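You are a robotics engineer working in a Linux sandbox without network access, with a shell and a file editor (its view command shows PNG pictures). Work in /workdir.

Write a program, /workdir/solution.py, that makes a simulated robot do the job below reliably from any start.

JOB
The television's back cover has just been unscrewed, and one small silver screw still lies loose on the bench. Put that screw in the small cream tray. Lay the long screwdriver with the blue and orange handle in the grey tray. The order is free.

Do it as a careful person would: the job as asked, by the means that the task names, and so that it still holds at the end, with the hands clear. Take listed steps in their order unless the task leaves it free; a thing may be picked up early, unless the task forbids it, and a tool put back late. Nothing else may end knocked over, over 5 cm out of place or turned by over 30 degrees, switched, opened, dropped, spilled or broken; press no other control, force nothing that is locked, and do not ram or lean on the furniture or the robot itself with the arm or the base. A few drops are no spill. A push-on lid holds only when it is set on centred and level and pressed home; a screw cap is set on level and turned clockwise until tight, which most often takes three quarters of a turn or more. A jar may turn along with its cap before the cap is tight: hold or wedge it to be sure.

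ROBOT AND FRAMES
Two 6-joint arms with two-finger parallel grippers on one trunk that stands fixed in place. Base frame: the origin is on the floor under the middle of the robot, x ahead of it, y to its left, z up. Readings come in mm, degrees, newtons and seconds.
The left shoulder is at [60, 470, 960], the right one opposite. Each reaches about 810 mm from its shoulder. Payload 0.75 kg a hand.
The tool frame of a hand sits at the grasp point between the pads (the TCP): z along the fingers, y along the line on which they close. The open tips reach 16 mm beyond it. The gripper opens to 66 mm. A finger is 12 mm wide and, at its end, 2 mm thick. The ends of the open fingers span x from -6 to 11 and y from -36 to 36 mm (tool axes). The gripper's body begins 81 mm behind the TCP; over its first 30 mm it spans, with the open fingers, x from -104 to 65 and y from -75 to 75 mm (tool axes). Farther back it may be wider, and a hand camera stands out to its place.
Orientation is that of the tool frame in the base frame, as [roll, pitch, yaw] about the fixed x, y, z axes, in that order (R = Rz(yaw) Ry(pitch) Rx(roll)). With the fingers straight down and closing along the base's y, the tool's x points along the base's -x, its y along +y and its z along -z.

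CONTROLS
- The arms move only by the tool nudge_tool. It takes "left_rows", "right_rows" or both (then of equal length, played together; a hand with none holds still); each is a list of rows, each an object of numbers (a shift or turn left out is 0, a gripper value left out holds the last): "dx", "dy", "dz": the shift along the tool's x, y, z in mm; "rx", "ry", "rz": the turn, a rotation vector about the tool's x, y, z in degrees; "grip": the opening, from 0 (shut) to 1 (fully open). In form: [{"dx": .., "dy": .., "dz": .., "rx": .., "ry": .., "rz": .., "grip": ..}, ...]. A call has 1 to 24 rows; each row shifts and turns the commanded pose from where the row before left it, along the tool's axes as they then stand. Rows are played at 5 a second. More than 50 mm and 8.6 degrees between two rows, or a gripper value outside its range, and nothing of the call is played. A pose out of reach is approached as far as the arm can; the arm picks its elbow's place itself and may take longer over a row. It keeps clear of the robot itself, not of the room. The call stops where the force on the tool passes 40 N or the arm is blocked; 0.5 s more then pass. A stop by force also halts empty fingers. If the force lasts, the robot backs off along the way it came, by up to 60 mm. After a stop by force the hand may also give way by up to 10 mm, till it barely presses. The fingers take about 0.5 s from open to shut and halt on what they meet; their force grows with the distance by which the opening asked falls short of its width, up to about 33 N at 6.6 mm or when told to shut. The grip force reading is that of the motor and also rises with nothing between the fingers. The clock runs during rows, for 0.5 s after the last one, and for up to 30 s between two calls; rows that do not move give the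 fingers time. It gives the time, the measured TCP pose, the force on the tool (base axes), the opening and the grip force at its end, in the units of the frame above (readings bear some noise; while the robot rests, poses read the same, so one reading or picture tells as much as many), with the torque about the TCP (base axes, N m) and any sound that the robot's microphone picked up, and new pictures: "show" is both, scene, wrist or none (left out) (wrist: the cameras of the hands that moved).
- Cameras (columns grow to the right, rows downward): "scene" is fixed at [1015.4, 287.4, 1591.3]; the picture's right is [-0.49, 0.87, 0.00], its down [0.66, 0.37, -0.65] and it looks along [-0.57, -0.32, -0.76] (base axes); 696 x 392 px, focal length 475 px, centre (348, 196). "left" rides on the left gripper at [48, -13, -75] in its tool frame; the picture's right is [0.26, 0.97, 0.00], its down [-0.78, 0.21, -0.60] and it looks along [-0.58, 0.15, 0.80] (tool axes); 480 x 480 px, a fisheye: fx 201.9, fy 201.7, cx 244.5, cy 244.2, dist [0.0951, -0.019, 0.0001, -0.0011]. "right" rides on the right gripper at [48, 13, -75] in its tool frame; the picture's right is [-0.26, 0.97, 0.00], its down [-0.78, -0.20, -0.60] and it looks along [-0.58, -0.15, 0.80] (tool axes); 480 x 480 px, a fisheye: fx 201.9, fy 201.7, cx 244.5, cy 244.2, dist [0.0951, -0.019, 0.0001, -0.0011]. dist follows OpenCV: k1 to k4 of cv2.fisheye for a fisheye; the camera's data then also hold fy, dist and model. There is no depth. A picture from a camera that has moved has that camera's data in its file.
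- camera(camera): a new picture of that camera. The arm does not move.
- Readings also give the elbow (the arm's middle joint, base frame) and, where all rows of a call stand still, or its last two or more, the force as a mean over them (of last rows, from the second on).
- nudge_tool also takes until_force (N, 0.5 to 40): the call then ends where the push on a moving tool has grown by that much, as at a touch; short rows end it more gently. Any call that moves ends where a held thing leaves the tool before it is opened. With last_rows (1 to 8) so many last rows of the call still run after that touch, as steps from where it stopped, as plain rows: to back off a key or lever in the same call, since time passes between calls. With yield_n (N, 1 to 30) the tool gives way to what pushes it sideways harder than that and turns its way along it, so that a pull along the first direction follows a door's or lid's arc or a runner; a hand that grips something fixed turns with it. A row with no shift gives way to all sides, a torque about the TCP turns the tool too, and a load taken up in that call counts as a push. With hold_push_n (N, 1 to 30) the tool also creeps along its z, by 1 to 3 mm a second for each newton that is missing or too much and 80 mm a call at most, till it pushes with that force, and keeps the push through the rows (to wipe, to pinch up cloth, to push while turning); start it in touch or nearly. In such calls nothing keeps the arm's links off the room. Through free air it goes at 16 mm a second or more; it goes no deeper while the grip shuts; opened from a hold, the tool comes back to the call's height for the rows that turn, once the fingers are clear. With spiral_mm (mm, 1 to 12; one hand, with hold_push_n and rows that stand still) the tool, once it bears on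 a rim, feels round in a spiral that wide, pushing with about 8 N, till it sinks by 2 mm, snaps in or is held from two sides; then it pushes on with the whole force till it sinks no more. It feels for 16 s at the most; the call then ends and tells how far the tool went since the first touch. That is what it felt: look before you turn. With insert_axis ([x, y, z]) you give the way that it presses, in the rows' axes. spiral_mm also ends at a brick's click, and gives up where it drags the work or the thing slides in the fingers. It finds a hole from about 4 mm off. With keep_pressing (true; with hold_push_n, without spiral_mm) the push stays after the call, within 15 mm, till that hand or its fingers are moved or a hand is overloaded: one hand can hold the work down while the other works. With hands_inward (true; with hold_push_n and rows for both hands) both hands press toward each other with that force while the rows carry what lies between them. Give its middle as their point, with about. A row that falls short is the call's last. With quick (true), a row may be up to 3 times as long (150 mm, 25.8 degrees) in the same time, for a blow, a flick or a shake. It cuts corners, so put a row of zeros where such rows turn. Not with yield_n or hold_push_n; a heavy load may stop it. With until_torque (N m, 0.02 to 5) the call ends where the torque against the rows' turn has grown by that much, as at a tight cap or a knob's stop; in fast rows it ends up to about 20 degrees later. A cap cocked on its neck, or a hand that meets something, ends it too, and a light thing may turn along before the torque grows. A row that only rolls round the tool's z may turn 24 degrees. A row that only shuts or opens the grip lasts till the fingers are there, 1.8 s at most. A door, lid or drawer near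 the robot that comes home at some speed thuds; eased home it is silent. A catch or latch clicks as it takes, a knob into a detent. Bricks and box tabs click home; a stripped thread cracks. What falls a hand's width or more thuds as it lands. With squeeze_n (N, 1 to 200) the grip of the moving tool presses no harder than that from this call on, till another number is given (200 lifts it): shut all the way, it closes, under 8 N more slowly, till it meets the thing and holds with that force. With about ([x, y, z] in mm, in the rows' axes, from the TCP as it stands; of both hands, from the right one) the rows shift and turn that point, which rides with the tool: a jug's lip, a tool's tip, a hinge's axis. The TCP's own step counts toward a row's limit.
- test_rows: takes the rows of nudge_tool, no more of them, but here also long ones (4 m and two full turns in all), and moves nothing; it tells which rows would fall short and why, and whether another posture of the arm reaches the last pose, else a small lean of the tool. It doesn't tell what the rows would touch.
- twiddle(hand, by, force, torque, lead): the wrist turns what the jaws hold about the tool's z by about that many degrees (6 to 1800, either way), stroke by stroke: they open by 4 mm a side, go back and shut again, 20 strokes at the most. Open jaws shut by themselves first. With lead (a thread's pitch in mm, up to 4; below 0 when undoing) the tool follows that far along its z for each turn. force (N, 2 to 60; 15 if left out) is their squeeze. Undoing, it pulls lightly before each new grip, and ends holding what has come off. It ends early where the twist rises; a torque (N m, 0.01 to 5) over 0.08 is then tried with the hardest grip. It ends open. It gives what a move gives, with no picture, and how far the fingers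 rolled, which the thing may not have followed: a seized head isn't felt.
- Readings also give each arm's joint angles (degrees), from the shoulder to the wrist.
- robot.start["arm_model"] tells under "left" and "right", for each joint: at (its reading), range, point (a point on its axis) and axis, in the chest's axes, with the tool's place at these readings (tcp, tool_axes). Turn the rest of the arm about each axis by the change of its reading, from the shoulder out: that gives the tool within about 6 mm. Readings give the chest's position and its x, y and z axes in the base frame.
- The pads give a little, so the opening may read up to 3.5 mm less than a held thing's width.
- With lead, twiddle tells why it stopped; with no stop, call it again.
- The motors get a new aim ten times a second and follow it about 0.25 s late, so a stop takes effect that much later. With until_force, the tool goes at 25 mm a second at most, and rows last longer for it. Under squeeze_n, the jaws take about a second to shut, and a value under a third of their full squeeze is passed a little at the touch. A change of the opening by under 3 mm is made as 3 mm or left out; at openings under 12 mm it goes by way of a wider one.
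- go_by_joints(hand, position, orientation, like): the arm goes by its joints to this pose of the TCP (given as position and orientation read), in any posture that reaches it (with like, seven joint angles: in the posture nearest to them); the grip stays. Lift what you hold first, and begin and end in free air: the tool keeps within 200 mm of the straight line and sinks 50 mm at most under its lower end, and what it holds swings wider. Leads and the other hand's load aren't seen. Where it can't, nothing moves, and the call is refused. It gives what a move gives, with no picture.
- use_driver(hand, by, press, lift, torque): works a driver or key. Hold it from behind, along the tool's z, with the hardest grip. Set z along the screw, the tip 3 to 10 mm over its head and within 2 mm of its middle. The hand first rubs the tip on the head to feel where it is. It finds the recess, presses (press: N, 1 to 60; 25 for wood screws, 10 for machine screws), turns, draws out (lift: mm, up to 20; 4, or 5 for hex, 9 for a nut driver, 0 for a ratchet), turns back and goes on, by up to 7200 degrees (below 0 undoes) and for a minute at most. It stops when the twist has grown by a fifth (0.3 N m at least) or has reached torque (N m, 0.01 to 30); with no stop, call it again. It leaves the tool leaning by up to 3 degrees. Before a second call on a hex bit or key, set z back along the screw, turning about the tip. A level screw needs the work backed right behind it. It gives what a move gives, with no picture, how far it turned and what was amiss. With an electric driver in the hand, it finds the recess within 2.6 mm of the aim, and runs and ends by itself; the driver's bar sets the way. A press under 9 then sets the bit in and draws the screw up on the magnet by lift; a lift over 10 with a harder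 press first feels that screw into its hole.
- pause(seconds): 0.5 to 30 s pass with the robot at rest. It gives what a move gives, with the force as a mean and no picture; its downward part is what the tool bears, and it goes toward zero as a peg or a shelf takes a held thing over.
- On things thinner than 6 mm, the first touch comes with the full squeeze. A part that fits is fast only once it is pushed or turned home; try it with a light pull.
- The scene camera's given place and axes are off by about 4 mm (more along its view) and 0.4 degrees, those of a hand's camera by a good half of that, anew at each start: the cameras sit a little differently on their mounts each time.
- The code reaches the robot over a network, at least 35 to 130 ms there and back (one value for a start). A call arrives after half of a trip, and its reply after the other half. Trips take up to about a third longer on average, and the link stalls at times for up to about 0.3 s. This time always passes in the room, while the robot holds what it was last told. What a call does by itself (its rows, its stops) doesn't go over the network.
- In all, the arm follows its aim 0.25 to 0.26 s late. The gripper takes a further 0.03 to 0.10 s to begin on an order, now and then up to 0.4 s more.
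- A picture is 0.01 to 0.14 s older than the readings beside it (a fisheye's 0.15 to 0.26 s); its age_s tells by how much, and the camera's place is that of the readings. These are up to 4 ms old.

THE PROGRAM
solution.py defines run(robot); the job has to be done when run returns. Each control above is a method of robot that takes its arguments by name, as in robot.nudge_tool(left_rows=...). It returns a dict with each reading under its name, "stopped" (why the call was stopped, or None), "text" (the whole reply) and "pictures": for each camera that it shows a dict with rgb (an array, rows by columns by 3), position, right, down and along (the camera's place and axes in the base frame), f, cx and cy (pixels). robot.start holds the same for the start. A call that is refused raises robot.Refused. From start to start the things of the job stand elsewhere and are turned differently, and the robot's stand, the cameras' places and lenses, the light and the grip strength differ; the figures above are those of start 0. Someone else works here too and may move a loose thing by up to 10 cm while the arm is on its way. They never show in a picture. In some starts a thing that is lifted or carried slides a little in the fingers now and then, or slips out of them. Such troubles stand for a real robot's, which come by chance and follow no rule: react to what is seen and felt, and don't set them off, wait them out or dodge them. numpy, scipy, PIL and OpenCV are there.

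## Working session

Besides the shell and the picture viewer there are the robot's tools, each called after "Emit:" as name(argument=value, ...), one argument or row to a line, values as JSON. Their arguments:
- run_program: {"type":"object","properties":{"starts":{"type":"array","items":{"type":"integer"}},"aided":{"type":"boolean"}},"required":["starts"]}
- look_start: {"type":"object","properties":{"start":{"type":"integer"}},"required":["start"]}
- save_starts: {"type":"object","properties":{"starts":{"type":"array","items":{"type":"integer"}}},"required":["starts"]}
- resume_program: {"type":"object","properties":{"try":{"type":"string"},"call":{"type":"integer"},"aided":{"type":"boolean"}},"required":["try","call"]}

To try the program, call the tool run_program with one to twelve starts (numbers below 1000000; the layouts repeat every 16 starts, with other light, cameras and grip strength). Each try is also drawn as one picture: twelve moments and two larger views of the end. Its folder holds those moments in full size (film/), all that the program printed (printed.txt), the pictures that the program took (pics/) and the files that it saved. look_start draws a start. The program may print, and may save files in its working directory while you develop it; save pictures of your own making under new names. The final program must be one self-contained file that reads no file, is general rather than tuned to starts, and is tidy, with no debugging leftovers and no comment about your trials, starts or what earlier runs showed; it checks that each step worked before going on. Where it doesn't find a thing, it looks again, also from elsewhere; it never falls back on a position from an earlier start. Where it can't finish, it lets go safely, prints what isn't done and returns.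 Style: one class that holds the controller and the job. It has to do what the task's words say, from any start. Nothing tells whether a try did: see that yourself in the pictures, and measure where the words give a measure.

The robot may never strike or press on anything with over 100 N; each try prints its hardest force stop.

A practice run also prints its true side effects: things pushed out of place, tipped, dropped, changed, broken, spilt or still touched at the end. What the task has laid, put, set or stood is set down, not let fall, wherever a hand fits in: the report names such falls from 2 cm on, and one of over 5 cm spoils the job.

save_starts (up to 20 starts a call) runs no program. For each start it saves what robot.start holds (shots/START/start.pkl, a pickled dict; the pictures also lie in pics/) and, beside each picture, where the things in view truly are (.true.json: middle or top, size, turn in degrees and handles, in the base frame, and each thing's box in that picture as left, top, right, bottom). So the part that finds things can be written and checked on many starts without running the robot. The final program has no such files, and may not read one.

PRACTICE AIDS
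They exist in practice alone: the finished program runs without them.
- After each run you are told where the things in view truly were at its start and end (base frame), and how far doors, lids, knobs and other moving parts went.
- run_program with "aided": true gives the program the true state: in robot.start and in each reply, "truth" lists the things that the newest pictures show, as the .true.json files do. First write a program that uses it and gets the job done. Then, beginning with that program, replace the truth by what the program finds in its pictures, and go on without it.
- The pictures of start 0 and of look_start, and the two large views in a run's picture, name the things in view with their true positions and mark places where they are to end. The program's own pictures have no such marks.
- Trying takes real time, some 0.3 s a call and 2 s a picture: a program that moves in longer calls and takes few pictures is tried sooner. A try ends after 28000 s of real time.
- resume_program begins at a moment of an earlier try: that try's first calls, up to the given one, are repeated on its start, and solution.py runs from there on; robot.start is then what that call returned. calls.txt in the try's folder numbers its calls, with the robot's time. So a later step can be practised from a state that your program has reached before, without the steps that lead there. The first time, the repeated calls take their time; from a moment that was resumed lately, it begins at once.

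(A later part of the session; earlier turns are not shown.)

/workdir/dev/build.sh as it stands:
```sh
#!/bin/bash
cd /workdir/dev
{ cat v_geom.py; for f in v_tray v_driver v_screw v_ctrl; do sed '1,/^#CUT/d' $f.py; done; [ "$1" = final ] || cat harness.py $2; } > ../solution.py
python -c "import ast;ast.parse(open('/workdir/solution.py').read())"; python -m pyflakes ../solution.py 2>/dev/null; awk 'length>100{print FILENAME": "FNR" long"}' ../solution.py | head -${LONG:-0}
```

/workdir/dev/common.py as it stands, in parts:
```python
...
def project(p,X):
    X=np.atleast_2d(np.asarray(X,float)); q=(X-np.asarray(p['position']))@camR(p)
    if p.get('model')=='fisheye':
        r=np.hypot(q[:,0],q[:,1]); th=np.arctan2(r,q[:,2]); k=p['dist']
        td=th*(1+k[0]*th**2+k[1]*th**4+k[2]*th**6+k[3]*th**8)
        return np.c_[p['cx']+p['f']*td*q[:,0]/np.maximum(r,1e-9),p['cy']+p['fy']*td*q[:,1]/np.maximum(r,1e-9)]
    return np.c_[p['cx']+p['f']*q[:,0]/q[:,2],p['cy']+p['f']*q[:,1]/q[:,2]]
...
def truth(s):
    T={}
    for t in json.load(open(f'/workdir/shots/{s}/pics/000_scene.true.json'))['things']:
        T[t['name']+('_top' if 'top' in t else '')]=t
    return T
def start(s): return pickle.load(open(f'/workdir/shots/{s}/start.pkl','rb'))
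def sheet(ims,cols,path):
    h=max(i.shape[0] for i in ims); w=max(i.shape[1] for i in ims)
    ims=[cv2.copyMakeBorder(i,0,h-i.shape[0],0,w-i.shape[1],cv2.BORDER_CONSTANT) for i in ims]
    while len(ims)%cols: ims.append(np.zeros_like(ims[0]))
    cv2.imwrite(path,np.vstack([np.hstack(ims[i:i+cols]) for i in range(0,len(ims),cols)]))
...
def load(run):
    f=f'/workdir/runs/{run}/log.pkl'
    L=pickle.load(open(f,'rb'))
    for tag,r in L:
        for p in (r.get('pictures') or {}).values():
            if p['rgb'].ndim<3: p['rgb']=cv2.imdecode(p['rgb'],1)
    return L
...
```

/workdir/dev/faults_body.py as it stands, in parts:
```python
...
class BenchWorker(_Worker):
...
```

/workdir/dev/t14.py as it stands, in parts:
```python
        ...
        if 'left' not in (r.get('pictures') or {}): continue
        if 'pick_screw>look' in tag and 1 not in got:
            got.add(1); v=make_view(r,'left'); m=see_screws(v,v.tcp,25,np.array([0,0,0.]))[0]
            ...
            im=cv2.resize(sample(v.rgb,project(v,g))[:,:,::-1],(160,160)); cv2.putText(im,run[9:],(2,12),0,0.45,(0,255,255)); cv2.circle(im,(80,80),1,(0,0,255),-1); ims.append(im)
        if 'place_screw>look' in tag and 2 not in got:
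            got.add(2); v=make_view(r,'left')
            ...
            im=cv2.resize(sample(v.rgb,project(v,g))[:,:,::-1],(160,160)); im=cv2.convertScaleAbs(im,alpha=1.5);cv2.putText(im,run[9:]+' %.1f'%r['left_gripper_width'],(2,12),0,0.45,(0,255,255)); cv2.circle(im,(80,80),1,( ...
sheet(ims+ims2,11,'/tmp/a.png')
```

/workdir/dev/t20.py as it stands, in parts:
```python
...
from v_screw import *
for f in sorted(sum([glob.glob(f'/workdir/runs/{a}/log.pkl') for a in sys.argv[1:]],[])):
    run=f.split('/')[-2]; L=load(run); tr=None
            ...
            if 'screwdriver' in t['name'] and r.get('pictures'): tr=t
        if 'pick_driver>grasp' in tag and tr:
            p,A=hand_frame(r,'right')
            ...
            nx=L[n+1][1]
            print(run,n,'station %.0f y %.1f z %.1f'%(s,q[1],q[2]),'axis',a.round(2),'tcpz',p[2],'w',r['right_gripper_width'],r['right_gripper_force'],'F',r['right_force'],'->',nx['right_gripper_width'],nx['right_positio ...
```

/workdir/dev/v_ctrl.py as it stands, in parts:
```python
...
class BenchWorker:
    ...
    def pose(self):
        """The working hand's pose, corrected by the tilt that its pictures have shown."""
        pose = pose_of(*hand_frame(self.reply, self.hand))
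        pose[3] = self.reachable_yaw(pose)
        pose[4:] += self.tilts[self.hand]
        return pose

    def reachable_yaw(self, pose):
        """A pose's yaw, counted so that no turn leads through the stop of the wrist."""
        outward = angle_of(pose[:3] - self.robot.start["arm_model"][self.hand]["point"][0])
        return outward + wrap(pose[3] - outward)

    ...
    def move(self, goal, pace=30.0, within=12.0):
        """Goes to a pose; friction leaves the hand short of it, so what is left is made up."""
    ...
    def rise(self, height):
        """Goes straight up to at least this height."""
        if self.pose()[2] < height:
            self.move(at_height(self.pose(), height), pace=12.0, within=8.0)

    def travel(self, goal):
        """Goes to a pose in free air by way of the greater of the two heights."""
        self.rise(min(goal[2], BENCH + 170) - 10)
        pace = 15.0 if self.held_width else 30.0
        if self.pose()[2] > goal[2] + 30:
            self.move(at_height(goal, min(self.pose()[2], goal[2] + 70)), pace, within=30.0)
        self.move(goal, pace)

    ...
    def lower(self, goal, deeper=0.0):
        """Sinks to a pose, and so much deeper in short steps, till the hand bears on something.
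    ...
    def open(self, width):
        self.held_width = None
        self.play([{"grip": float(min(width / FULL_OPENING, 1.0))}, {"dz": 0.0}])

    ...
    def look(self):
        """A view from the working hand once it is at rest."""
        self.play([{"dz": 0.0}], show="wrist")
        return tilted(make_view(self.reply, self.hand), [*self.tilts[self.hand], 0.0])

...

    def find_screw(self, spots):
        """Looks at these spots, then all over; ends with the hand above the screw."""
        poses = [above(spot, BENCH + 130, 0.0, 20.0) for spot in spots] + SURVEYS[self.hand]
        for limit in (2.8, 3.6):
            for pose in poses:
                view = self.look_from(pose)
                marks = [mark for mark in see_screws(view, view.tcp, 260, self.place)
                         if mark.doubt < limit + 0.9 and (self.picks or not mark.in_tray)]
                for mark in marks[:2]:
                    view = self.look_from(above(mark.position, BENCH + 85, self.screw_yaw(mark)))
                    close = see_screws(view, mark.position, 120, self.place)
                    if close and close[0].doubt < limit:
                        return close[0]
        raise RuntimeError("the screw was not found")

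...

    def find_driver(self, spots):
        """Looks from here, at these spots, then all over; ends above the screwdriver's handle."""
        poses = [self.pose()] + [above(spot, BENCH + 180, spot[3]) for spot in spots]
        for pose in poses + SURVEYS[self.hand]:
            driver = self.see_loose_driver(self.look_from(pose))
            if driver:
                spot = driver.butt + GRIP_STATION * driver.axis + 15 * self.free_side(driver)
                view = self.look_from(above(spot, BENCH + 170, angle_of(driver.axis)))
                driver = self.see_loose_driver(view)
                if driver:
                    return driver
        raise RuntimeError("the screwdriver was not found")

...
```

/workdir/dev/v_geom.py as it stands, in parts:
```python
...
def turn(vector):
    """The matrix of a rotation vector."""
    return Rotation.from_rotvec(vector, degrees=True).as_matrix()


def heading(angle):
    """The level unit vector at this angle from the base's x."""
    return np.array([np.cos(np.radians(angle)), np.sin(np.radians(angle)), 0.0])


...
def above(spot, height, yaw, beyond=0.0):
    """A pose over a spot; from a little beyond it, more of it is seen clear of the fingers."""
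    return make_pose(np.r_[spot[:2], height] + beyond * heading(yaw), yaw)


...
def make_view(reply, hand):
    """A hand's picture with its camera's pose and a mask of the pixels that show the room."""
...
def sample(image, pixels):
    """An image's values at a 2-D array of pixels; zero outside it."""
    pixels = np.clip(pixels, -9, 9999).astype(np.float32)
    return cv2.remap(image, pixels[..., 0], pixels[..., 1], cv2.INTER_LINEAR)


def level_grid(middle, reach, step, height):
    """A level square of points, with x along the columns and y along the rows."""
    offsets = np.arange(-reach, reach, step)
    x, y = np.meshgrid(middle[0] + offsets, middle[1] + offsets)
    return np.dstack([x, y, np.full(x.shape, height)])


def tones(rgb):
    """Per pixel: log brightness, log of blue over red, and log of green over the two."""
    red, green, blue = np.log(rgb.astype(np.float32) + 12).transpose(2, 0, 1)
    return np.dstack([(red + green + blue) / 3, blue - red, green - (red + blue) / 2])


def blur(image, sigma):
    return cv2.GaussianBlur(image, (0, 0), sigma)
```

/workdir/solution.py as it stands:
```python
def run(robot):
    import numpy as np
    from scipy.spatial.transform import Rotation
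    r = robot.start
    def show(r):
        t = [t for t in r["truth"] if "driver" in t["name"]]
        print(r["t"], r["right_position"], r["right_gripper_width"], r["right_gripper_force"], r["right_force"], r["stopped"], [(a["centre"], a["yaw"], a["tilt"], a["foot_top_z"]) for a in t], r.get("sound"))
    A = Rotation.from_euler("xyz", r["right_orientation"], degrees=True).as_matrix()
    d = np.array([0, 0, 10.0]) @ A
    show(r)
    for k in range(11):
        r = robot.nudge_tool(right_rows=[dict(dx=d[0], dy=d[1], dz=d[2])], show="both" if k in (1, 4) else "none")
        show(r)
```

View /workdir/runs/012_start18/film.png

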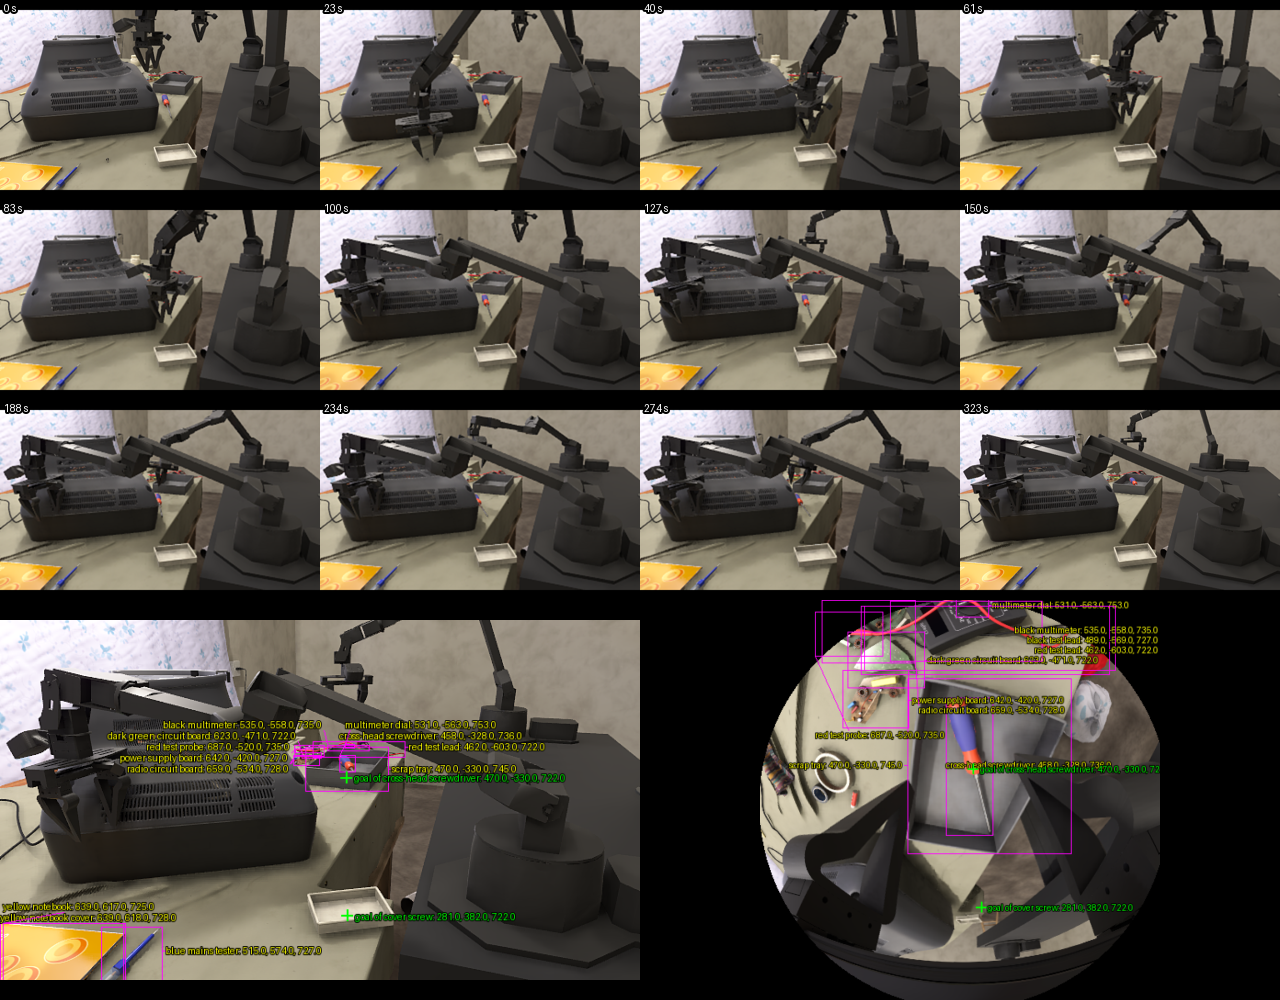

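```bash
cd /workdir/dev && cat > /tmp/exp.py <<'E'


def _run(robot):
    w = BenchWorker(robot)
    corner = np.array([369., 193., 0.])
    for hand, base, inward, yaw in (("right", corner + 280 * heading(-59), heading(31), 121), ("right", corner + 150 * heading(-59), heading(31), 121), ("left", corner + 190 * heading(31), heading(-59), 31)):
        w.hand = hand
        w.open(0.0)
        w.travel(above(base - 40 * inward, 960, yaw))
        w.look()
        for inside in (-12, -4, 4, 12, 24, 40, 60, 85):
            spot = base + inside * inward
            w.move(above(spot, 930, yaw), 20.0, 5.0)
            w.move(above(spot, 880 + max(inside - 24, 0) * 0.7, yaw), 8.0, 3.0)
            w.lower(above(spot, 815, yaw))
            p = w.pose()
            print(hand, "inside", round((p[:3] - base) @ inward, 1), "tip z", round(p[2] - 16, 1), w.reply[hand + "_force"])
            w.rise(930)
        w.travel(SURVEYS[hand][0])
E
./build.sh dev /tmp/exp.py; python - <<'E'
import sys; sys.path.insert(0,'/workdir/dev')
from common import *
T=truth(0)
for k in T:
    if 'tele' in k or 'driver' in k or 'tray' in k or 'screw' in k: print(k,{a:b for a,b in T[k].items() if a not in('name','box')})
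E
```

```text
screw tray_top {'top': [355.0, 268.0, 722.0], 'size': [100.0, 70.0], 'yaw': 85.0}
cross-head screwdriver {'centre': [512.0, -89.0, 733.0], 'size': [261.0, 29.0, 29.0], 'yaw': 114.0, 'tilt': 1, 'foot_top_z': [715.0, 750.0]}
scrap tray_top {'top': [570.0, -430.0, 722.0], 'size': [250.0, 170.0], 'yaw': -90.0}
screw tray {'centre': [355.0, 268.0, 729.0], 'size': [110.0, 80.0, 18.0], 'yaw': 85.0, 'tilt': 0, 'foot_top_z': [720.0, 738.0]}
television back cover {'centre': [791.0, 53.0, 933.0], 'size': [486.0, 460.0, 225.0], 'yaw': -59.0, 'tilt': 0, 'foot_top_z': [820.0, 1045.0]}
```

Emit:
run_program(
  starts=[0],
  aided=true,
)

```text
start 0: the program crashed; ended at 6 s after 4 calls; force stops 0; side effects: none; picture: runs/015_start0/film.png
truly, at the start (base frame, mm): screw tray top [355.0, 268.0, 722.0], turned 85.0 degrees; cross-head screwdriver middle [512.0, -89.0, 733.0], turned 114.0 degrees; scrap tray top [570.0, -430.0, 722.0], turned -90.0 degrees; screw tray middle [355.0, 268.0, 729.0], turned 85.0 degrees; television back cover middle [791.0, 53.0, 933.0], turned -59.0 degrees
truly, at the end (base frame, mm): screw tray top [355.0, 268.0, 722.0], turned 85.0 degrees; cross-head screwdriver middle [512.0, -89.0, 733.0], turned 114.0 degrees; scrap tray top [570.0, -430.0, 722.0], turned -90.0 degrees; screw tray middle [355.0, 268.0, 729.0], turned 85.0 degrees; television back cover middle [791.0, 53.0, 933.0], turned -59.0 degrees; tube television middle [791.0, 53.0, 878.0], turned -59.0 degrees
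Traceback (most recent call last):
  File "solution.py", line 1001, in run
    try: _run(Spy())
         ~~~~^^^^^^^
  File "solution.py", line 1012, in _run
    w.travel(above(base - 40 * inward, 960, yaw))
    ~~~~~~~~^^^^^^^^^^^^^^^^^^^^^^^^^^^^^^^^^^^^^
  File "solution.py", line 645, in travel
    self.move(at_height(goal, min(self.pose()[2], goal[2] + 70)), pace, within=30.0)
    ~~~~~~~~~^^^^^^^^^^^^^^^^^^^^^^^^^^^^^^^^^^^^^^^^^^^^^^^^^^^^^^^^^^^^^^^^^^^^^^^
  File "solution.py", line 633, in move
    raise RuntimeError("a pose is out of reach")
RuntimeError: a pose is out of reach
```

```bash
cd /workdir/dev && sed -i 's/369., 193., 0./369., 243., 0./; s/corner + 280 \* heading(-59)/corner + 330 * heading(-59)/; s/corner + 150 \* heading(-59)/corner + 230 * heading(-59)/' /tmp/exp.py && ./build.sh dev /tmp/exp.py
```

```text
(no output)
```

Emit:
run_program(
  starts=[18],
  aided=true,
)

```text
start 18: the program crashed; ended at 5 s after 4 calls; force stops 0; side effects: none; picture: runs/016_start18/film.png
truly, at the start (base frame, mm): cover screw middle [457.0, 463.0, 723.0], turned -129.0 degrees; screw tray top [281.0, 382.0, 722.0], turned 30.0 degrees; cross-head screwdriver middle [412.0, 11.0, 733.0], turned 114.0 degrees; screw tray middle [281.0, 382.0, 729.0], turned 30.0 degrees; television back cover middle [691.0, 153.0, 933.0], turned -59.0 degrees; tube television middle [691.0, 153.0, 878.0], turned -59.0 degrees; blue mains tester middle [515.0, 574.0, 727.0], turned -87.0 degrees
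truly, at the end (base frame, mm): cover screw middle [457.0, 463.0, 723.0], turned -129.0 degrees; screw tray top [281.0, 382.0, 722.0], turned 30.0 degrees; cross-head screwdriver middle [412.0, 11.0, 733.0], turned 114.0 degrees; scrap tray top [470.0, -330.0, 722.0], turned -90.0 degrees; screw tray middle [281.0, 382.0, 729.0], turned 30.0 degrees; television back cover middle [691.0, 153.0, 933.0], turned -59.0 degrees; tube television middle [691.0, 153.0, 878.0], turned -59.0 degrees; blue mains tester middle [515.0, 574.0, 727.0], turned -87.0 degrees; scrap tray middle [470.0, -330.0, 745.0], turned -90.0 degrees
Traceback (most recent call last):
  File "solution.py", line 1001, in run
    try: _run(Spy())
         ~~~~^^^^^^^
  File "solution.py", line 1012, in _run
    w.travel(above(base - 40 * inward, 960, yaw))
    ~~~~~~~~^^^^^^^^^^^^^^^^^^^^^^^^^^^^^^^^^^^^^
  File "solution.py", line 645, in travel
    self.move(at_height(goal, min(self.pose()[2], goal[2] + 70)), pace, within=30.0)
    ~~~~~~~~~^^^^^^^^^^^^^^^^^^^^^^^^^^^^^^^^^^^^^^^^^^^^^^^^^^^^^^^^^^^^^^^^^^^^^^^
  File "solution.py", line 633, in move
    raise RuntimeError("a pose is out of reach")
RuntimeError: a pose is out of reach
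```

```bash
cd /workdir && cat runs/016_start18/trace.txt; cat runs/016_start18/calls.txt; python - <<'E'
import sys; sys.path.insert(0,'/workdir/dev')
from common import *
L=load('016_start18')
for t,r in L[1:]: print(r['text'][:300].replace('\n',' | ')); print(r['right_joint angles'])
print(L[0][1]['arm_model']['right']['range'], L[0][1]['right_position'])
E
```

```text
1 1.4 _run>open [289.2, -18.8, 1036.1, 0.1, -0.9, 0.5] F [-7.4, -15.4, -8.0] w 0.0 26.3 
2 3.5 _run>travel>move [382.7, -38.6, 1036.9, 53.3, 0.1, 0.2] F [-5.8, -7.9, -2.7] w 0.0 25.8 
3 4.3 _run>travel>move [386.1, -40.9, 1036.8, 56.9, 0.2, -0.0] F [-1.5, -2.4, 2.0] w 0.0 25.6 
4 5.0 _run>travel>move [389.2, -42.4, 1035.8, 57.9, 0.2, 0.1] F [-4.4, -4.0, 0.6] w 0.0 26.0 
1 1.4 s nudge_tool
2 3.5 s nudge_tool
3 4.3 s nudge_tool
4 5.0 s nudge_tool
t: 1.4 | left_position: [383.2, 295.9, 974.1] | left_orientation: [179.7, -0.4, 179.9] | left_force: [1.8, -0.3, 0.9] | left_mean force: [1.21, -0.83, 1.2] | left_torque: [-0.01, 0.22, 0.0] | left_gripper_width: 66.0 | left_gripper_force: 0.1 | left_joint angles: [28.3, 4.0, 0.0, 101.8, -0.1, 74.8, 28.2] | left_elbow
[63.1, 33.5, 0.0, 45.2, 0.1, 102.3, 62.9]
t: 3.5 | left_position: [383.1, 295.9, 974.1] | left_orientation: [179.7, -0.4, 179.9] | left_force: [2.1, -0.6, 0.6] | left_torque: [0.02, 0.16, 0.01] | left_gripper_width: 66.0 | left_gripper_force: 0.2 | left_joint angles: [28.4, 4.0, 0.0, 101.8, -0.1, 74.8, 28.2] | left_elbow: [131.1, 432.2, 1255.1] | right_posit
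[53.2, 50.0, 0.0, 14.4, 0.2, 115.6, -0.1]
t: 4.3 | left_position: [383.1, 295.9, 974.0] | left_orientation: [179.7, -0.4, 179.9] | left_force: [0.2, 0.5, 1.5] | left_torque: [-0.01, 0.18, 0.01] | left_gripper_width: 66.0 | left_gripper_force: 0.1 | left_joint angles: [28.4, 4.0, 0.0, 101.8, -0.1, 74.8, 28.2] | left_elbow: [131.1, 432.2, 1255.1] | right_posit
[52.7, 50.0, 0.0, 14.4, 0.2, 115.5, -4.2]
t: 5.0 | left_position: [383.1, 295.8, 974.0] | left_orientation: [179.7, -0.4, 179.9] | left_force: [1.5, 0.3, 0.9] | left_torque: [0.0, 0.21, -0.04] | left_gripper_width: 66.0 | left_gripper_force: 0.0 | left_joint angles: [28.4, 4.0, 0.0, 101.8, -0.1, 74.8, 28.2] | left_elbow: [131.1, 432.2, 1255.1] | right_positi
[52.3, 51.0, 0.0, 12.8, 0.2, 116.3, -5.5]
[[-175.0, 175.0], [-104.0, 70.0], [0.0, 0.0], [2.0, 178.0], [-175.0, 175.0], [-105.0, 126.0], [-175.0, 175.0]] [289.4, -18.4, 1035.9]
```

```bash
cd /workdir/dev && python - <<'E'
from common import *
import re
for s in range(16):
    st=start(s); T={}
    import glob
    for f in glob.glob(f'/workdir/shots/{s}/pics/000_*.true.json'):
        for t in json.load(open(f))['things']:
            if 'centre' in t: T[t['name']]=t
    tv=np.array(T['television back cover']['centre'][:2]); sh=tv-[691,103]
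    R=np.array(st['arm_model']['right']['point'][0])+st['chest position']; Lf=np.array(st['arm_model']['left']['point'][0])+st['chest position']
    g=np.array([446,-114])+sh; sc=np.array([457,413])+sh; gt=np.array([470,-380])+sh
    print(s,sh,R.round(),'grip',np.linalg.norm(g-R[:2]).round(),'left',np.linalg.norm(g-Lf[:2]).round(),'screw',np.linalg.norm(sc-Lf[:2]).round(),'grey',np.linalg.norm(gt-R[:2]).round(), T['screw tray']['centre'][:2], st['right_position'], st['left_position'])
m=start(0)['arm_model']['right']
for k in m: print(k,m[k])
E
```

```text
0 [100. -50.] [  60. -470.  912.] grip 574.0 left 799.0 screw 508.0 grey 511.0 [355.0, 268.0] [319.1, -152.1, 1051.8] [376.5, 182.5, 1002.7]
1 [-50.   0.] [  60. -470.  912.] grip 490.0 left 674.0 screw 352.0 grey 371.0 [230.0, 354.0] [282.3, -65.5, 923.3] [439.3, 333.2, 1008.8]
2 [ 0. 50.] [  60. -470.  912.] grip 560.0 left 659.0 screw 397.0 grey 433.0 [281.0, 382.0] [352.2, -31.3, 978.5] [371.6, 343.8, 980.5]
3 [ 0. 50.] [  60. -470.  912.] grip 560.0 left 659.0 screw 397.0 grey 433.0 [291.0, 434.0] [286.9, -38.8, 955.9] [370.7, 329.6, 993.2]
4 [ 0. 50.] [  60. -470.  912.] grip 560.0 left 659.0 screw 397.0 grey 433.0 [269.0, 436.0] [289.4, -6.6, 922.7] [407.3, 291.5, 974.2]
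5 [0. 0.] [  60. -470.  912.] grip 525.0 left 700.0 screw 401.0 grey 420.0 [279.0, 428.0] [279.0, -76.7, 963.6] [436.1, 343.7, 956.7]
6 [0. 0.] [  60. -470.  912.] grip 525.0 left 700.0 screw 401.0 grey 420.0 [308.0, 492.0] [287.1, -36.2, 922.5] [378.8, 333.2, 951.6]
7 [-100.  -50.] [  60. -470.  912.] grip 419.0 left 695.0 screw 316.0 grey 312.0 [245.0, 444.0] [284.6, -54.6, 1017.7] [337.2, 247.4, 1018.1]
8 [0. 0.] [  60. -470.  912.] grip 525.0 left 700.0 screw 401.0 grey 420.0 [282.0, 328.0] [283.1, -60.5, 948.0] [476.7, 306.9, 946.9]
9 [  0. -50.] [  60. -470.  912.] grip 493.0 left 742.0 screw 411.0 grey 412.0 [280.0, 285.0] [341.4, -95.0, 1017.9] [367.1, 200.5, 1029.5]
10 [-50.  50.] [  60. -470.  912.] grip 527.0 left 631.0 screw 347.0 grey 386.0 [232.0, 376.0] [289.8, -16.0, 1052.6] [427.5, 364.5, 944.8]
11 [-50.   0.] [  60. -470.  912.] grip 490.0 left 674.0 screw 352.0 grey 371.0 [257.0, 358.0] [285.0, -50.8, 998.1] [452.0, 364.8, 944.8]
12 [ 0. 50.] [  60. -470.  912.] grip 560.0 left 659.0 screw 397.0 grey 433.0 [271.0, 388.0] [352.9, -22.5, 955.5] [423.6, 327.5, 1049.0]
13 [ 0. 50.] [  60. -470.  912.] grip 560.0 left 659.0 screw 397.0 grey 433.0 [272.0, 445.0] [288.3, -19.4, 947.9] [330.3, 295.6, 998.4]
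14 [ 0. 50.] [  60. -470.  912.] grip 560.0 left 659.0 screw 397.0 grey 433.0 [275.0, 437.0] [352.8, -24.4, 996.8] [472.6, 345.9, 970.3]
15 [ 0. 50.] [  60. -470.  912.] grip 560.0 left 659.0 screw 397.0 grey 433.0 [260.0, 469.0] [287.6, -36.7, 1052.5] [315.8, 340.3, 1024.9]
at [50.72, 10.42, 0.0, 78.17, 0.13, 92.21, 50.55]
range [[-175.0, 175.0], [-104.0, 70.0], [0.0, 0.0], [2.0, 178.0], [-175.0, 175.0], [-105.0, 126.0], [-175.0, 175.0]]
point [[60.0, -470.0, -48.1], [60.0, -470.0, 0.0], [60.0, -470.0, 0.0], [131.4, -382.7, 284.3], [258.0, -227.9, 289.2], [321.3, -150.5, 291.7], [320.2, -151.5, 187.0]]
axis [[0.0, 0.0, 1.0], [-0.7741, 0.6331, 0.0], [0.0, 0.0, 0.0], [-0.7741, 0.6331, 0.0], [0.6329, 0.7738, 0.0247], [-0.7741, 0.633, 0.0023], [-0.0105, -0.0093, -0.9999]]
slides [False, False, False, False, False, False, False]
tcp [319.3, -152.4, 92.0]
tool_axes [[-1.0, -0.0023, 0.0098], [-0.0024, 1.0, -0.0092], [-0.0098, -0.0093, -0.9999]]
```

```bash
cd /workdir/dev && sed -i 's/369., 243., 0./269., 143., 0./; s/w.travel(above(base - 40 \* inward, 960, yaw))/w.travel(above(base - 40 * inward, 940, yaw))/; s/corner + 230 \* heading(-59)/corner + 220 * heading(-59)/' /tmp/exp.py && ./build.sh dev /tmp/exp.py
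```

```text
(no output)
```

Emit:
run_program(
  starts=[7],
  aided=true,
)

```text
start 7: the program crashed; ended at 91 s after 80 calls; force stops 1, the hardest at 42 N; side effects: tv cover is still touched; picture: runs/017_start7/film.png
truly, at the start (base frame, mm): cover screw middle [357.0, 363.0, 723.0], turned -129.0 degrees; screw tray top [245.0, 444.0, 722.0], turned 171.0 degrees; cross-head screwdriver middle [312.0, -89.0, 733.0], turned 114.0 degrees; scrap tray top [370.0, -430.0, 722.0], turned -90.0 degrees; television back cover middle [591.0, 53.0, 933.0], turned -59.0 degrees; screw tray middle [245.0, 444.0, 729.0], turned 171.0 degrees; blue mains tester middle [415.0, 474.0, 727.0], turned -87.0 degrees; tube television middle [591.0, 53.0, 878.0], turned -59.0 degrees; yellow notebook cover middle [539.0, 518.0, 728.0], turned to -0.0 degrees (shut 0.0, open 180.0); yellow notebook middle [539.0, 517.0, 725.0], turned -80.0 degrees
truly, at the end (base frame, mm): screw tray top [245.0, 444.0, 722.0], turned 171.0 degrees; cross-head screwdriver middle [312.0, -89.0, 733.0], turned 114.0 degrees; scrap tray top [370.0, -430.0, 722.0], turned -90.0 degrees; television back cover middle [593.0, 54.0, 933.0], turned -59.0 degrees; tube television middle [591.0, 53.0, 878.0], turned -59.0 degrees; neck board wires middle [651.0, 78.0, 979.0]; insulating tape roll middle [663.0, -334.0, 729.0], turned -90.0 degrees; paper tape roll middle [624.0, -387.0, 726.0], turned -70.0 degrees; scrap tray middle [370.0, -430.0, 745.0], turned -90.0 degrees; screw tray middle [245.0, 444.0, 729.0], turned 171.0 degrees; blue mains tester middle [415.0, 474.0, 727.0], turned -87.0 degrees; yellow notebook cover middle [539.0, 518.0, 728.0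], turned to -0.0 degrees (shut 0.0, open 180.0); yellow notebook middle [539.0, 517.0, 725.0], turned -80.0 degrees; power supply board middle [542.0, -520.0, 727.0], turned -169.0 degrees
truly, parts that move: yellow notebook cover turns from 0 (shut) to 180 (open) degrees: -0 at the start, -0 to -0 on the way, -0 at the end
right inside -13.1 tip z 818.5 [-1.1, -0.7, 1.4]
right inside -5.8 tip z 823.0 [-5.6, -5.6, 0.4]
right inside 0.6 tip z 841.0 [-13.2, -10.8, -2.7]
right inside 8.5 tip z 851.3 [-20.4, -16.0, -0.9]
Traceback (most recent call last):
  File "solution.py", line 1001, in run
    try: _run(Spy())
         ~~~~^^^^^^^
  File "solution.py", line 1017, in _run
    w.move(above(spot, 880 + max(inside - 24, 0) * 0.7, yaw), 8.0, 3.0)
    ~~~~~~^^^^^^^^^^^^^^^^^^^^^^^^^^^^^^^^^^^^^^^^^^^^^^^^^^^^^^^^^^^^^
  File "solution.py", line 628, in move
    self.step(goal, pace)
    ~~~~~~~~~^^^^^^^^^^^^
  File "solution.py", line 623, in step
    self.play([row_between(*pair) for pair in zip(poses, poses[1:])] + [{"dz": 0.0}] * rest)
    ~~~~~~~~~^^^^^^^^^^^^^^^^^^^^^^^^^^^^^^^^^^^^^^^^^^^^^^^^^^^^^^^^^^^^^^^^^^^^^^^^^^^^^^^
  File "solution.py", line 613, in play
    raise RuntimeError(self.reply["stopped"])
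RuntimeError: stopped in row 3 (right hand): the force on the tool passed its limit at 42 N (the readings are from after the stop); the commanded pose is now the measured one
```

```bash
cd /workdir/dev && cat > t21.py <<'E'
import sys,glob; sys.path.insert(0,'/workdir/dev')
from common import load, sheet
from v_screw import *
ims=[]
for run in sys.argv[1:]:
    L=load(run); got=set()
    for n,(tag,r) in enumerate(L):
        for hand in (r.get('pictures') or {}):
            if hand=='scene': continue
            z=r[hand+'_position'][2]
            key='s1' if 'find_screw' in tag and z>880 else 's2' if 'find_screw' in tag else 's3' if 'pick_screw' in tag else 's4' if 'place_screw' in tag else 'd1' if 'find_driver' in tag and z<900 and r[hand+'_position'][1]>-260 else 'd2' if 'pick_driver' in tag else None
            if key is None or key in got: continue
            got.add(key); v=make_view(r,hand)
            g=level_grid(v.tcp,250,2,BENCH); px=project(v,g)
            im=sample(v.rgb,px)[:,:,::-1].copy(); c=sample(v.clear,px)>0
            t=sample(v.tones,px); near=c&(np.linalg.norm(g[...,:2]-v.tcp[:2],axis=2)<150)
            b=np.percentile(t[near][:,0],75)
            d=t[...,0]-b
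            im[d<-0.55]=im[d<-0.55]*0.5+np.array([0,100,100]); im[d<-0.8]=im[d<-0.8]*0.3+np.array([0,0,150]); im[~c]=(90,40,0)
            im=np.ascontiguousarray(im[::-1]); cv2.circle(im,(125,125),2,(0,255,0),-1); cv2.putText(im,run[9:]+' '+key,(2,12),0,0.45,(255,255,255)); ims.append(im)
sheet(ims,6,'/tmp/a.png')
E
python t21.py 008_start102 008_start104 008_start107 008_start110 007_start101
```

```text
(no output)
```

View /tmp/a.png

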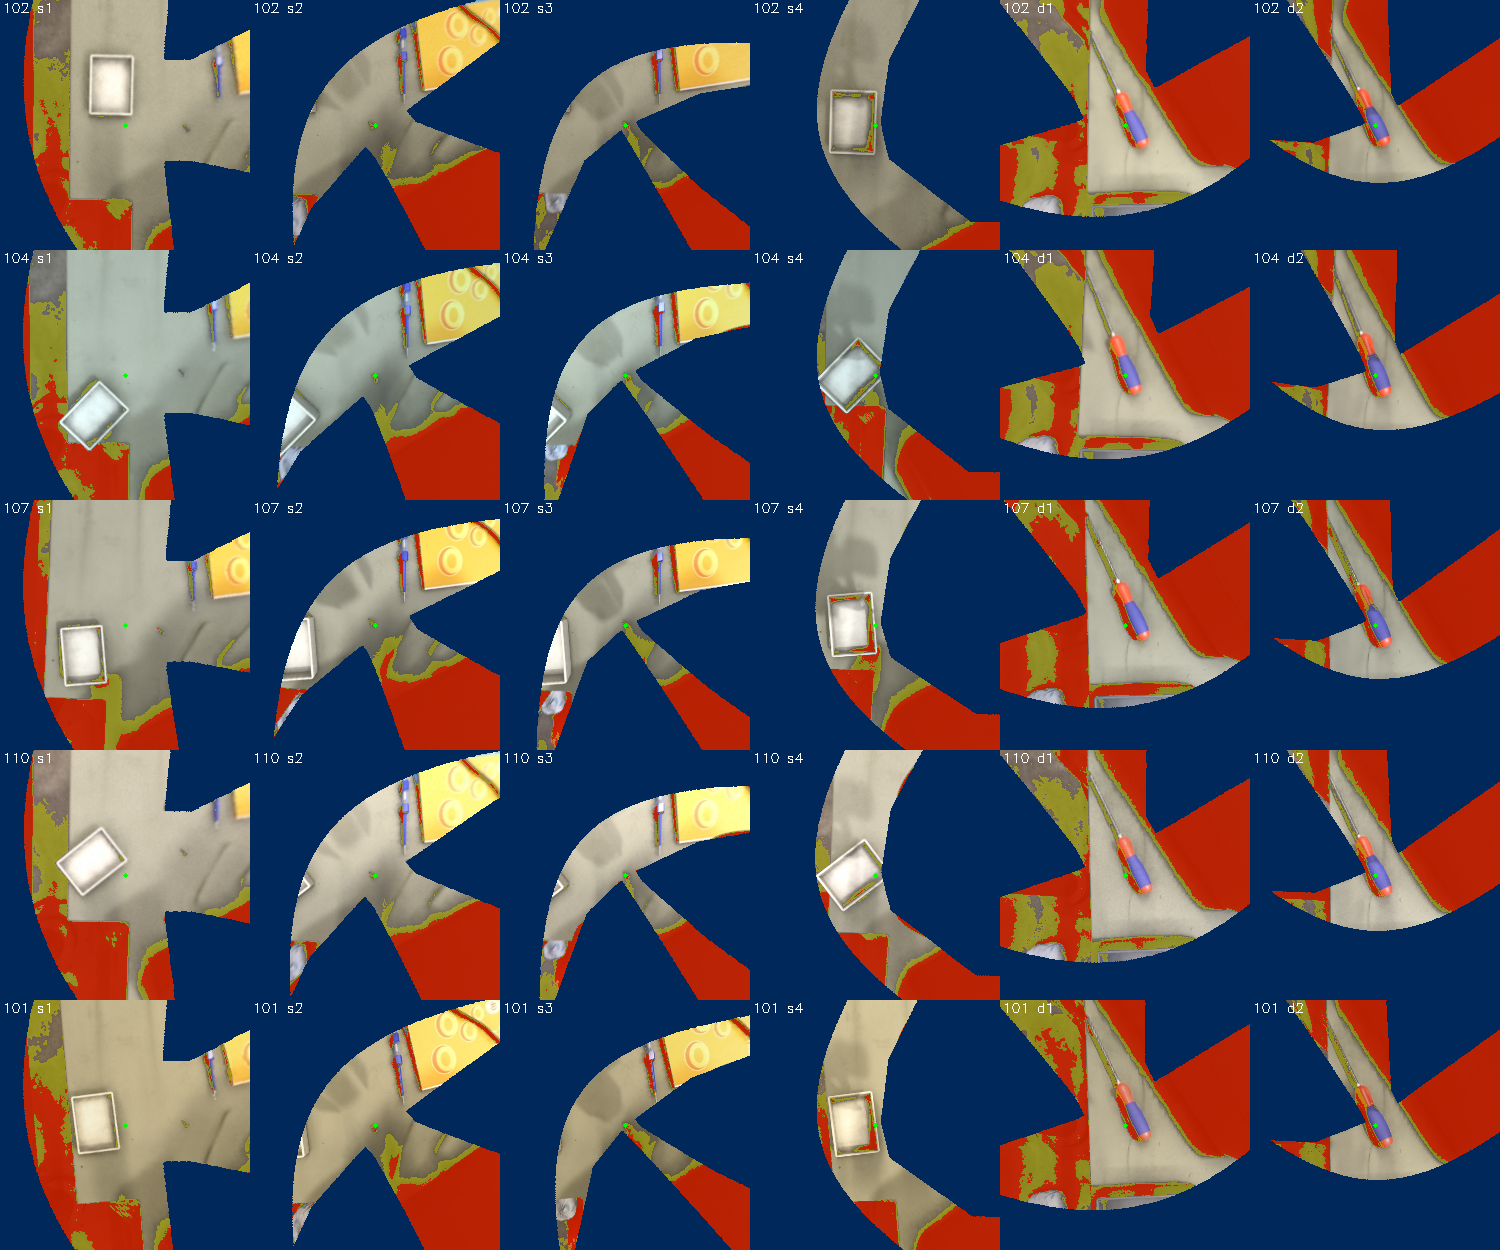

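```bash
cd /workdir/dev && cat > t22.py <<'E'
import sys,glob,time; sys.path.insert(0,'/workdir/dev')
from common import load, sheet
from v_screw import *
def fit_screw(view, spot):
    step = 0.4
    grid = level_grid(spot, 40, step, BENCH + 3)
    pixels = project(view, grid)
    slope = np.hypot(*np.gradient(blur(sample(view.tones[..., 0], pixels), 1.0))) / step
    detail = blur(slope / (slope + K), 1.5) * sample(view.clear, pixels)
    window = level_grid([0, 0], 18, step, 0.0)
    best = None
    for yaw in range(0, 360, 6):
        along, across, _ = np.moveaxis(window @ turn(UP * yaw), 2, 0)
        gap = np.minimum(np.hypot(along, across) - 4.2, np.hypot(along - along.clip(-12, 0), across) - 2.3)
        shape = np.clip(0.5 - gap / 1.5, 0, 1)
        ring = (gap > 0.5) & (gap < 3.5)
        kernel = np.float32(shape / shape.sum() - ring / ring.sum())
        score = cv2.filter2D(detail, -1, kernel)
        score[np.linalg.norm(grid - spot, axis=2) > 22] = 0
        if best is None or score.max() > best.score:
            best = SimpleNamespace(position=grid[np.unravel_index(score.argmax(), score.shape)], yaw=yaw, score=score.max())
    return best
def finger_offset(view, opening):
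    x = np.arange(-6.0, 16.0, 0.25)
    points = np.array([[(a, side * (opening / 2 + 6), TIP_REACH) for a in x] for side in (-1, 1)])
    profiles = sample(view.tones[..., 0], project(view, points @ view.tool.T + view.tcp))
    d = ndimage.gaussian_filter1d(profiles, 3, order=1)
    return x[d.argmax(axis=1)], d.max(1)
K=float(sys.argv[1])
ims=[]
for f in sorted(sum([glob.glob(f'/workdir/runs/{a}/log.pkl') for a in sys.argv[2:]],[])):
    run=f.split('/')[-2]; L=load(run); out=[]
    for n,(tag,r) in enumerate(L):
        if 'left' not in (r.get('pictures') or {}) or r['left_position'][2]>780 or r['left_gripper_width']<25: continue
        v=make_view(r,'left'); spot=np.r_[v.tcp[:2],BENCH+3]
        s=fit_screw(v,spot); e,d=finger_offset(v,r['left_gripper_width'])
        out.append('%.1f(%.1f)'%(e.mean(),e[0]-e[1]))
        g=level_grid(spot,22,0.3,BENCH+3); im=np.ascontiguousarray(cv2.convertScaleAbs(sample(v.rgb,project(v,g))[:,:,::-1],alpha=1.2))
        P=lambda p: tuple(((p-g[0,0])[:2]/0.3).round().astype(int).tolist())
        cv2.circle(im,P(s.position),2,(0,0,255),-1); cv2.circle(im,P(s.position-14*heading(s.yaw)),2,(0,255,0),-1)
        cv2.putText(im,'%s %d %.2f'%(run[9:],v.tcp[2]-736,s.score),(2,12),0,0.45,(0,255,255)); ims.append(im)
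    print(run,*out)
sheet(ims,13,'/tmp/a.png')
E
time python t22.py 0.06 '013_*' '00[578]_*' '012_*'
```

```text
005_start1 4.4(-0.8)
005_start10 5.5(-3.0)
005_start11 4.9(1.8)
005_start12 7.1(0.2)
005_start2 8.8(1.0)
005_start3 7.2(0.5)
005_start4 9.4(-1.2)
005_start5 7.8(0.0)
005_start6 10.1(-0.2)
005_start7 6.1(-1.2)
005_start8 3.8(-3.0)
005_start9 6.6(-1.8)
007_start100 9.4(1.8)
007_start101 7.2(-1.0)
008_start102 4.8(2.0)
008_start103 5.1(0.8)
008_start104 7.2(-0.5)
008_start105 7.1(0.2)
008_start106 6.8(-1.0)
008_start107 6.5(0.5)
008_start108 7.1(-0.2)
008_start109 8.9(-0.8)
008_start110 9.4(0.8)
008_start111 6.9(-0.2)
008_start112 5.1(-0.2)
008_start113 9.0(1.0)
012_start16 12.8(1.0) 11.9(1.2) 12.0(1.5) 4.8(-15.0) 12.6(1.2) 12.0(1.5) 12.4(1.2)
012_start17 7.5(-2.0)
012_start18 5.8(1.0)
012_start19 5.4(-0.2)
013_start16 12.6(1.2) 12.6(0.8) 11.4(3.8) 12.8(1.0) 12.5(1.0) 11.6(3.2) 11.5(3.5) 12.8(1.0) 11.9(3.8) 12.8(1.0) 12.9(1.2) 11.9(4.2) 13.2(1.0) 11.0(3.5) 11.5(3.5) 13.0(1.0) 12.5(1.5) 11.5(4.0) 12.4(1.2) 13.1(1.2) 13.1(1.2) 13.1(1.2) 12.4(1.2) 11.8(4.0)
013_start18 5.6(0.8) 5.9(1.2) 4.5(4.0) 5.4(1.2) 5.5(1.0) 4.6(3.8) 5.9(1.2) 6.0(1.0) 4.2(4.0) 5.6(1.2) 5.5(1.0) 5.6(0.8) 5.8(1.0) 5.5(1.0) 5.6(1.2) 5.6(1.2) 5.4(1.2) 5.8(1.0) 5.2(1.0) 5.5(1.0) 5.9(1.2) 5.5(1.0) 5.6(1.2) 5.6(1.2)
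real	0m23.623s
user	0m23.180s
sys	0m0.416s
```

View /tmp/a.png

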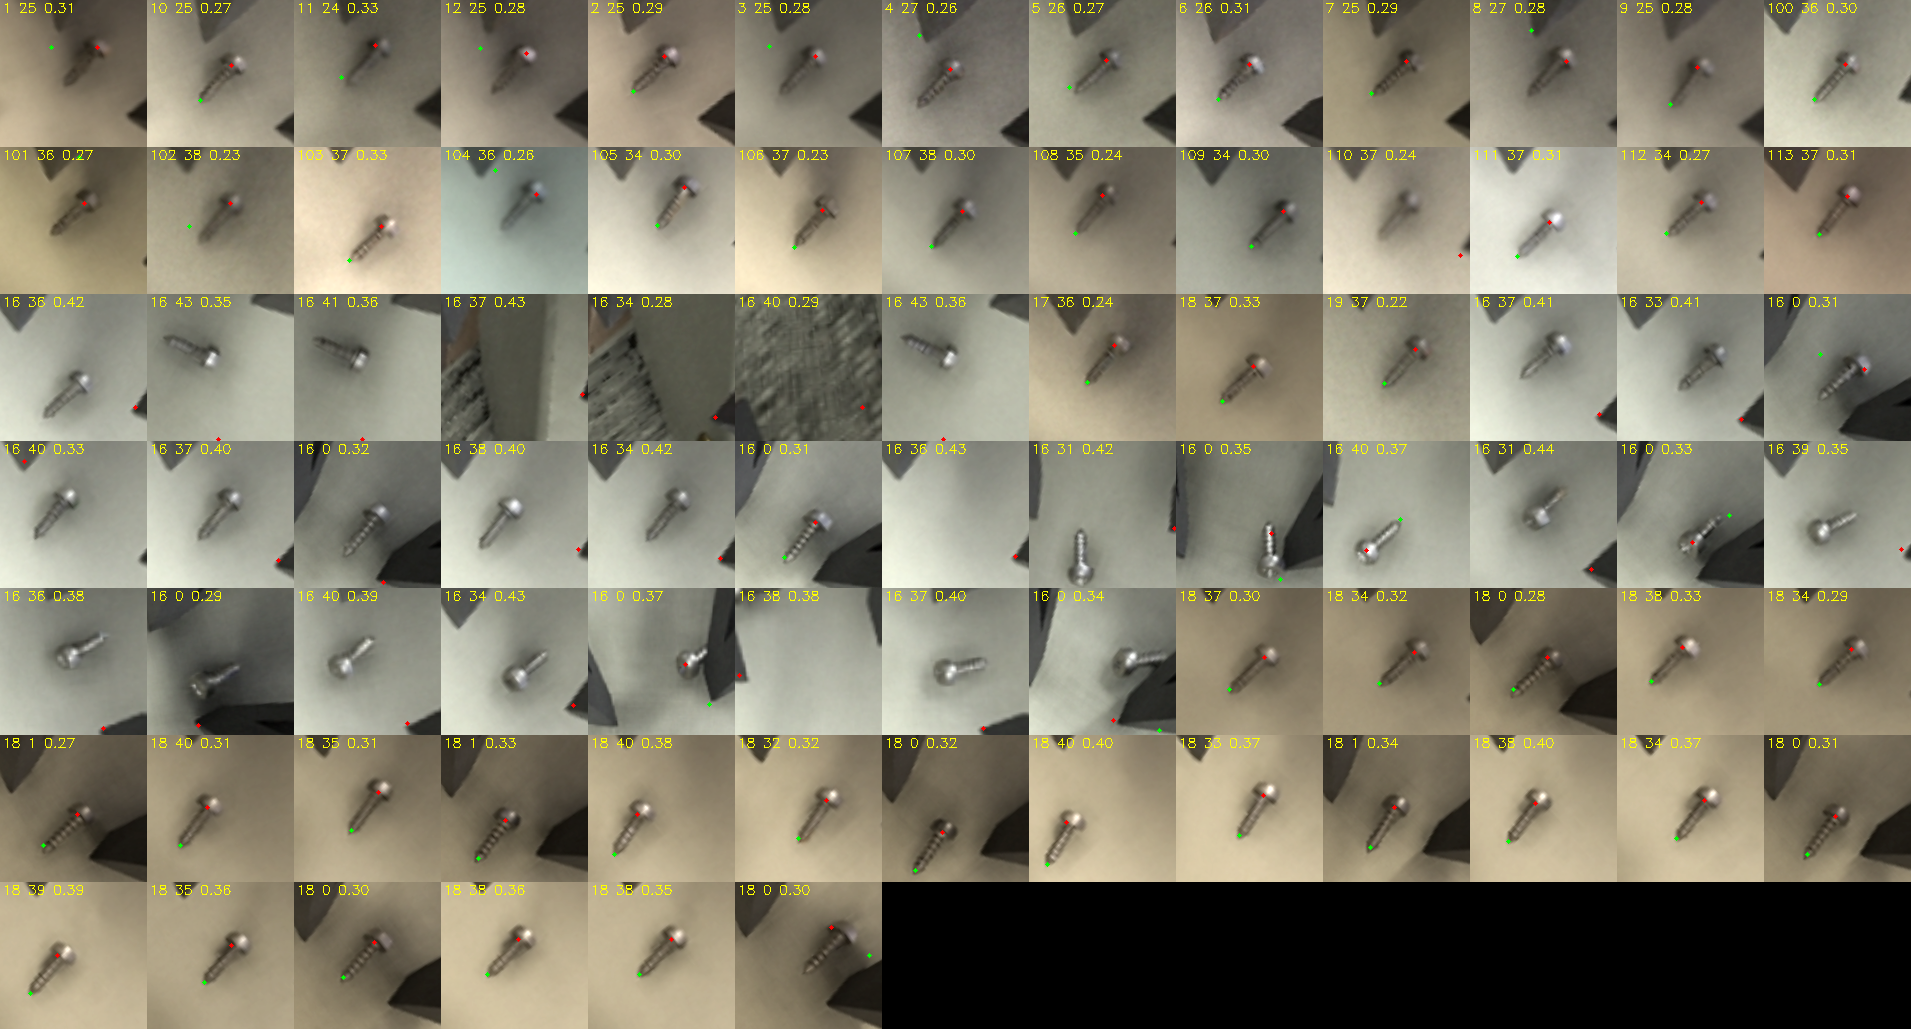

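```bash
cd /workdir/dev && cat > t23.py <<'E'
import sys,glob,time; sys.path.insert(0,'/workdir/dev')
from common import load, sheet
from v_screw import *
ims=[]
for f in sorted(sum([glob.glob(f'/workdir/runs/{a}/log.pkl') for a in sys.argv[1:]],[])):
    run=f.split('/')[-2]; L=load(run); got=set()
    for n,(tag,r) in enumerate(L):
        for hand in ('left','right'):
            if hand not in (r.get('pictures') or {}) or 'pick_' not in tag or hand in got: continue
            got.add(hand); v=make_view(r,hand); w=r[hand+'_gripper_width']
            g=level_grid([0,0],36,0.25,16.0); g[...,1]+=0
            im=np.ascontiguousarray(sample(v.rgb,project(v,g@v.tool.T+v.tcp))[:,72:-30,::-1])
            P=lambda x,y:(int((x+36)*4-72),int((y+36)*4))
            for s in(-1,1):
                for x,y in ((10,0),(7.2,6),(4.4,12),(0,0)): cv2.circle(im,P(x,s*(w/2+y)),2,(0,0,255),-1)
            cv2.putText(im,run[9:]+hand[0],(100,140),0,0.5,(0,255,255)); ims.append(im)
sheet(ims,10,'/tmp/a.png')
E
python t23.py '008_start10[2-9]' '012_start1[68]'
```

```text
(no output)
```

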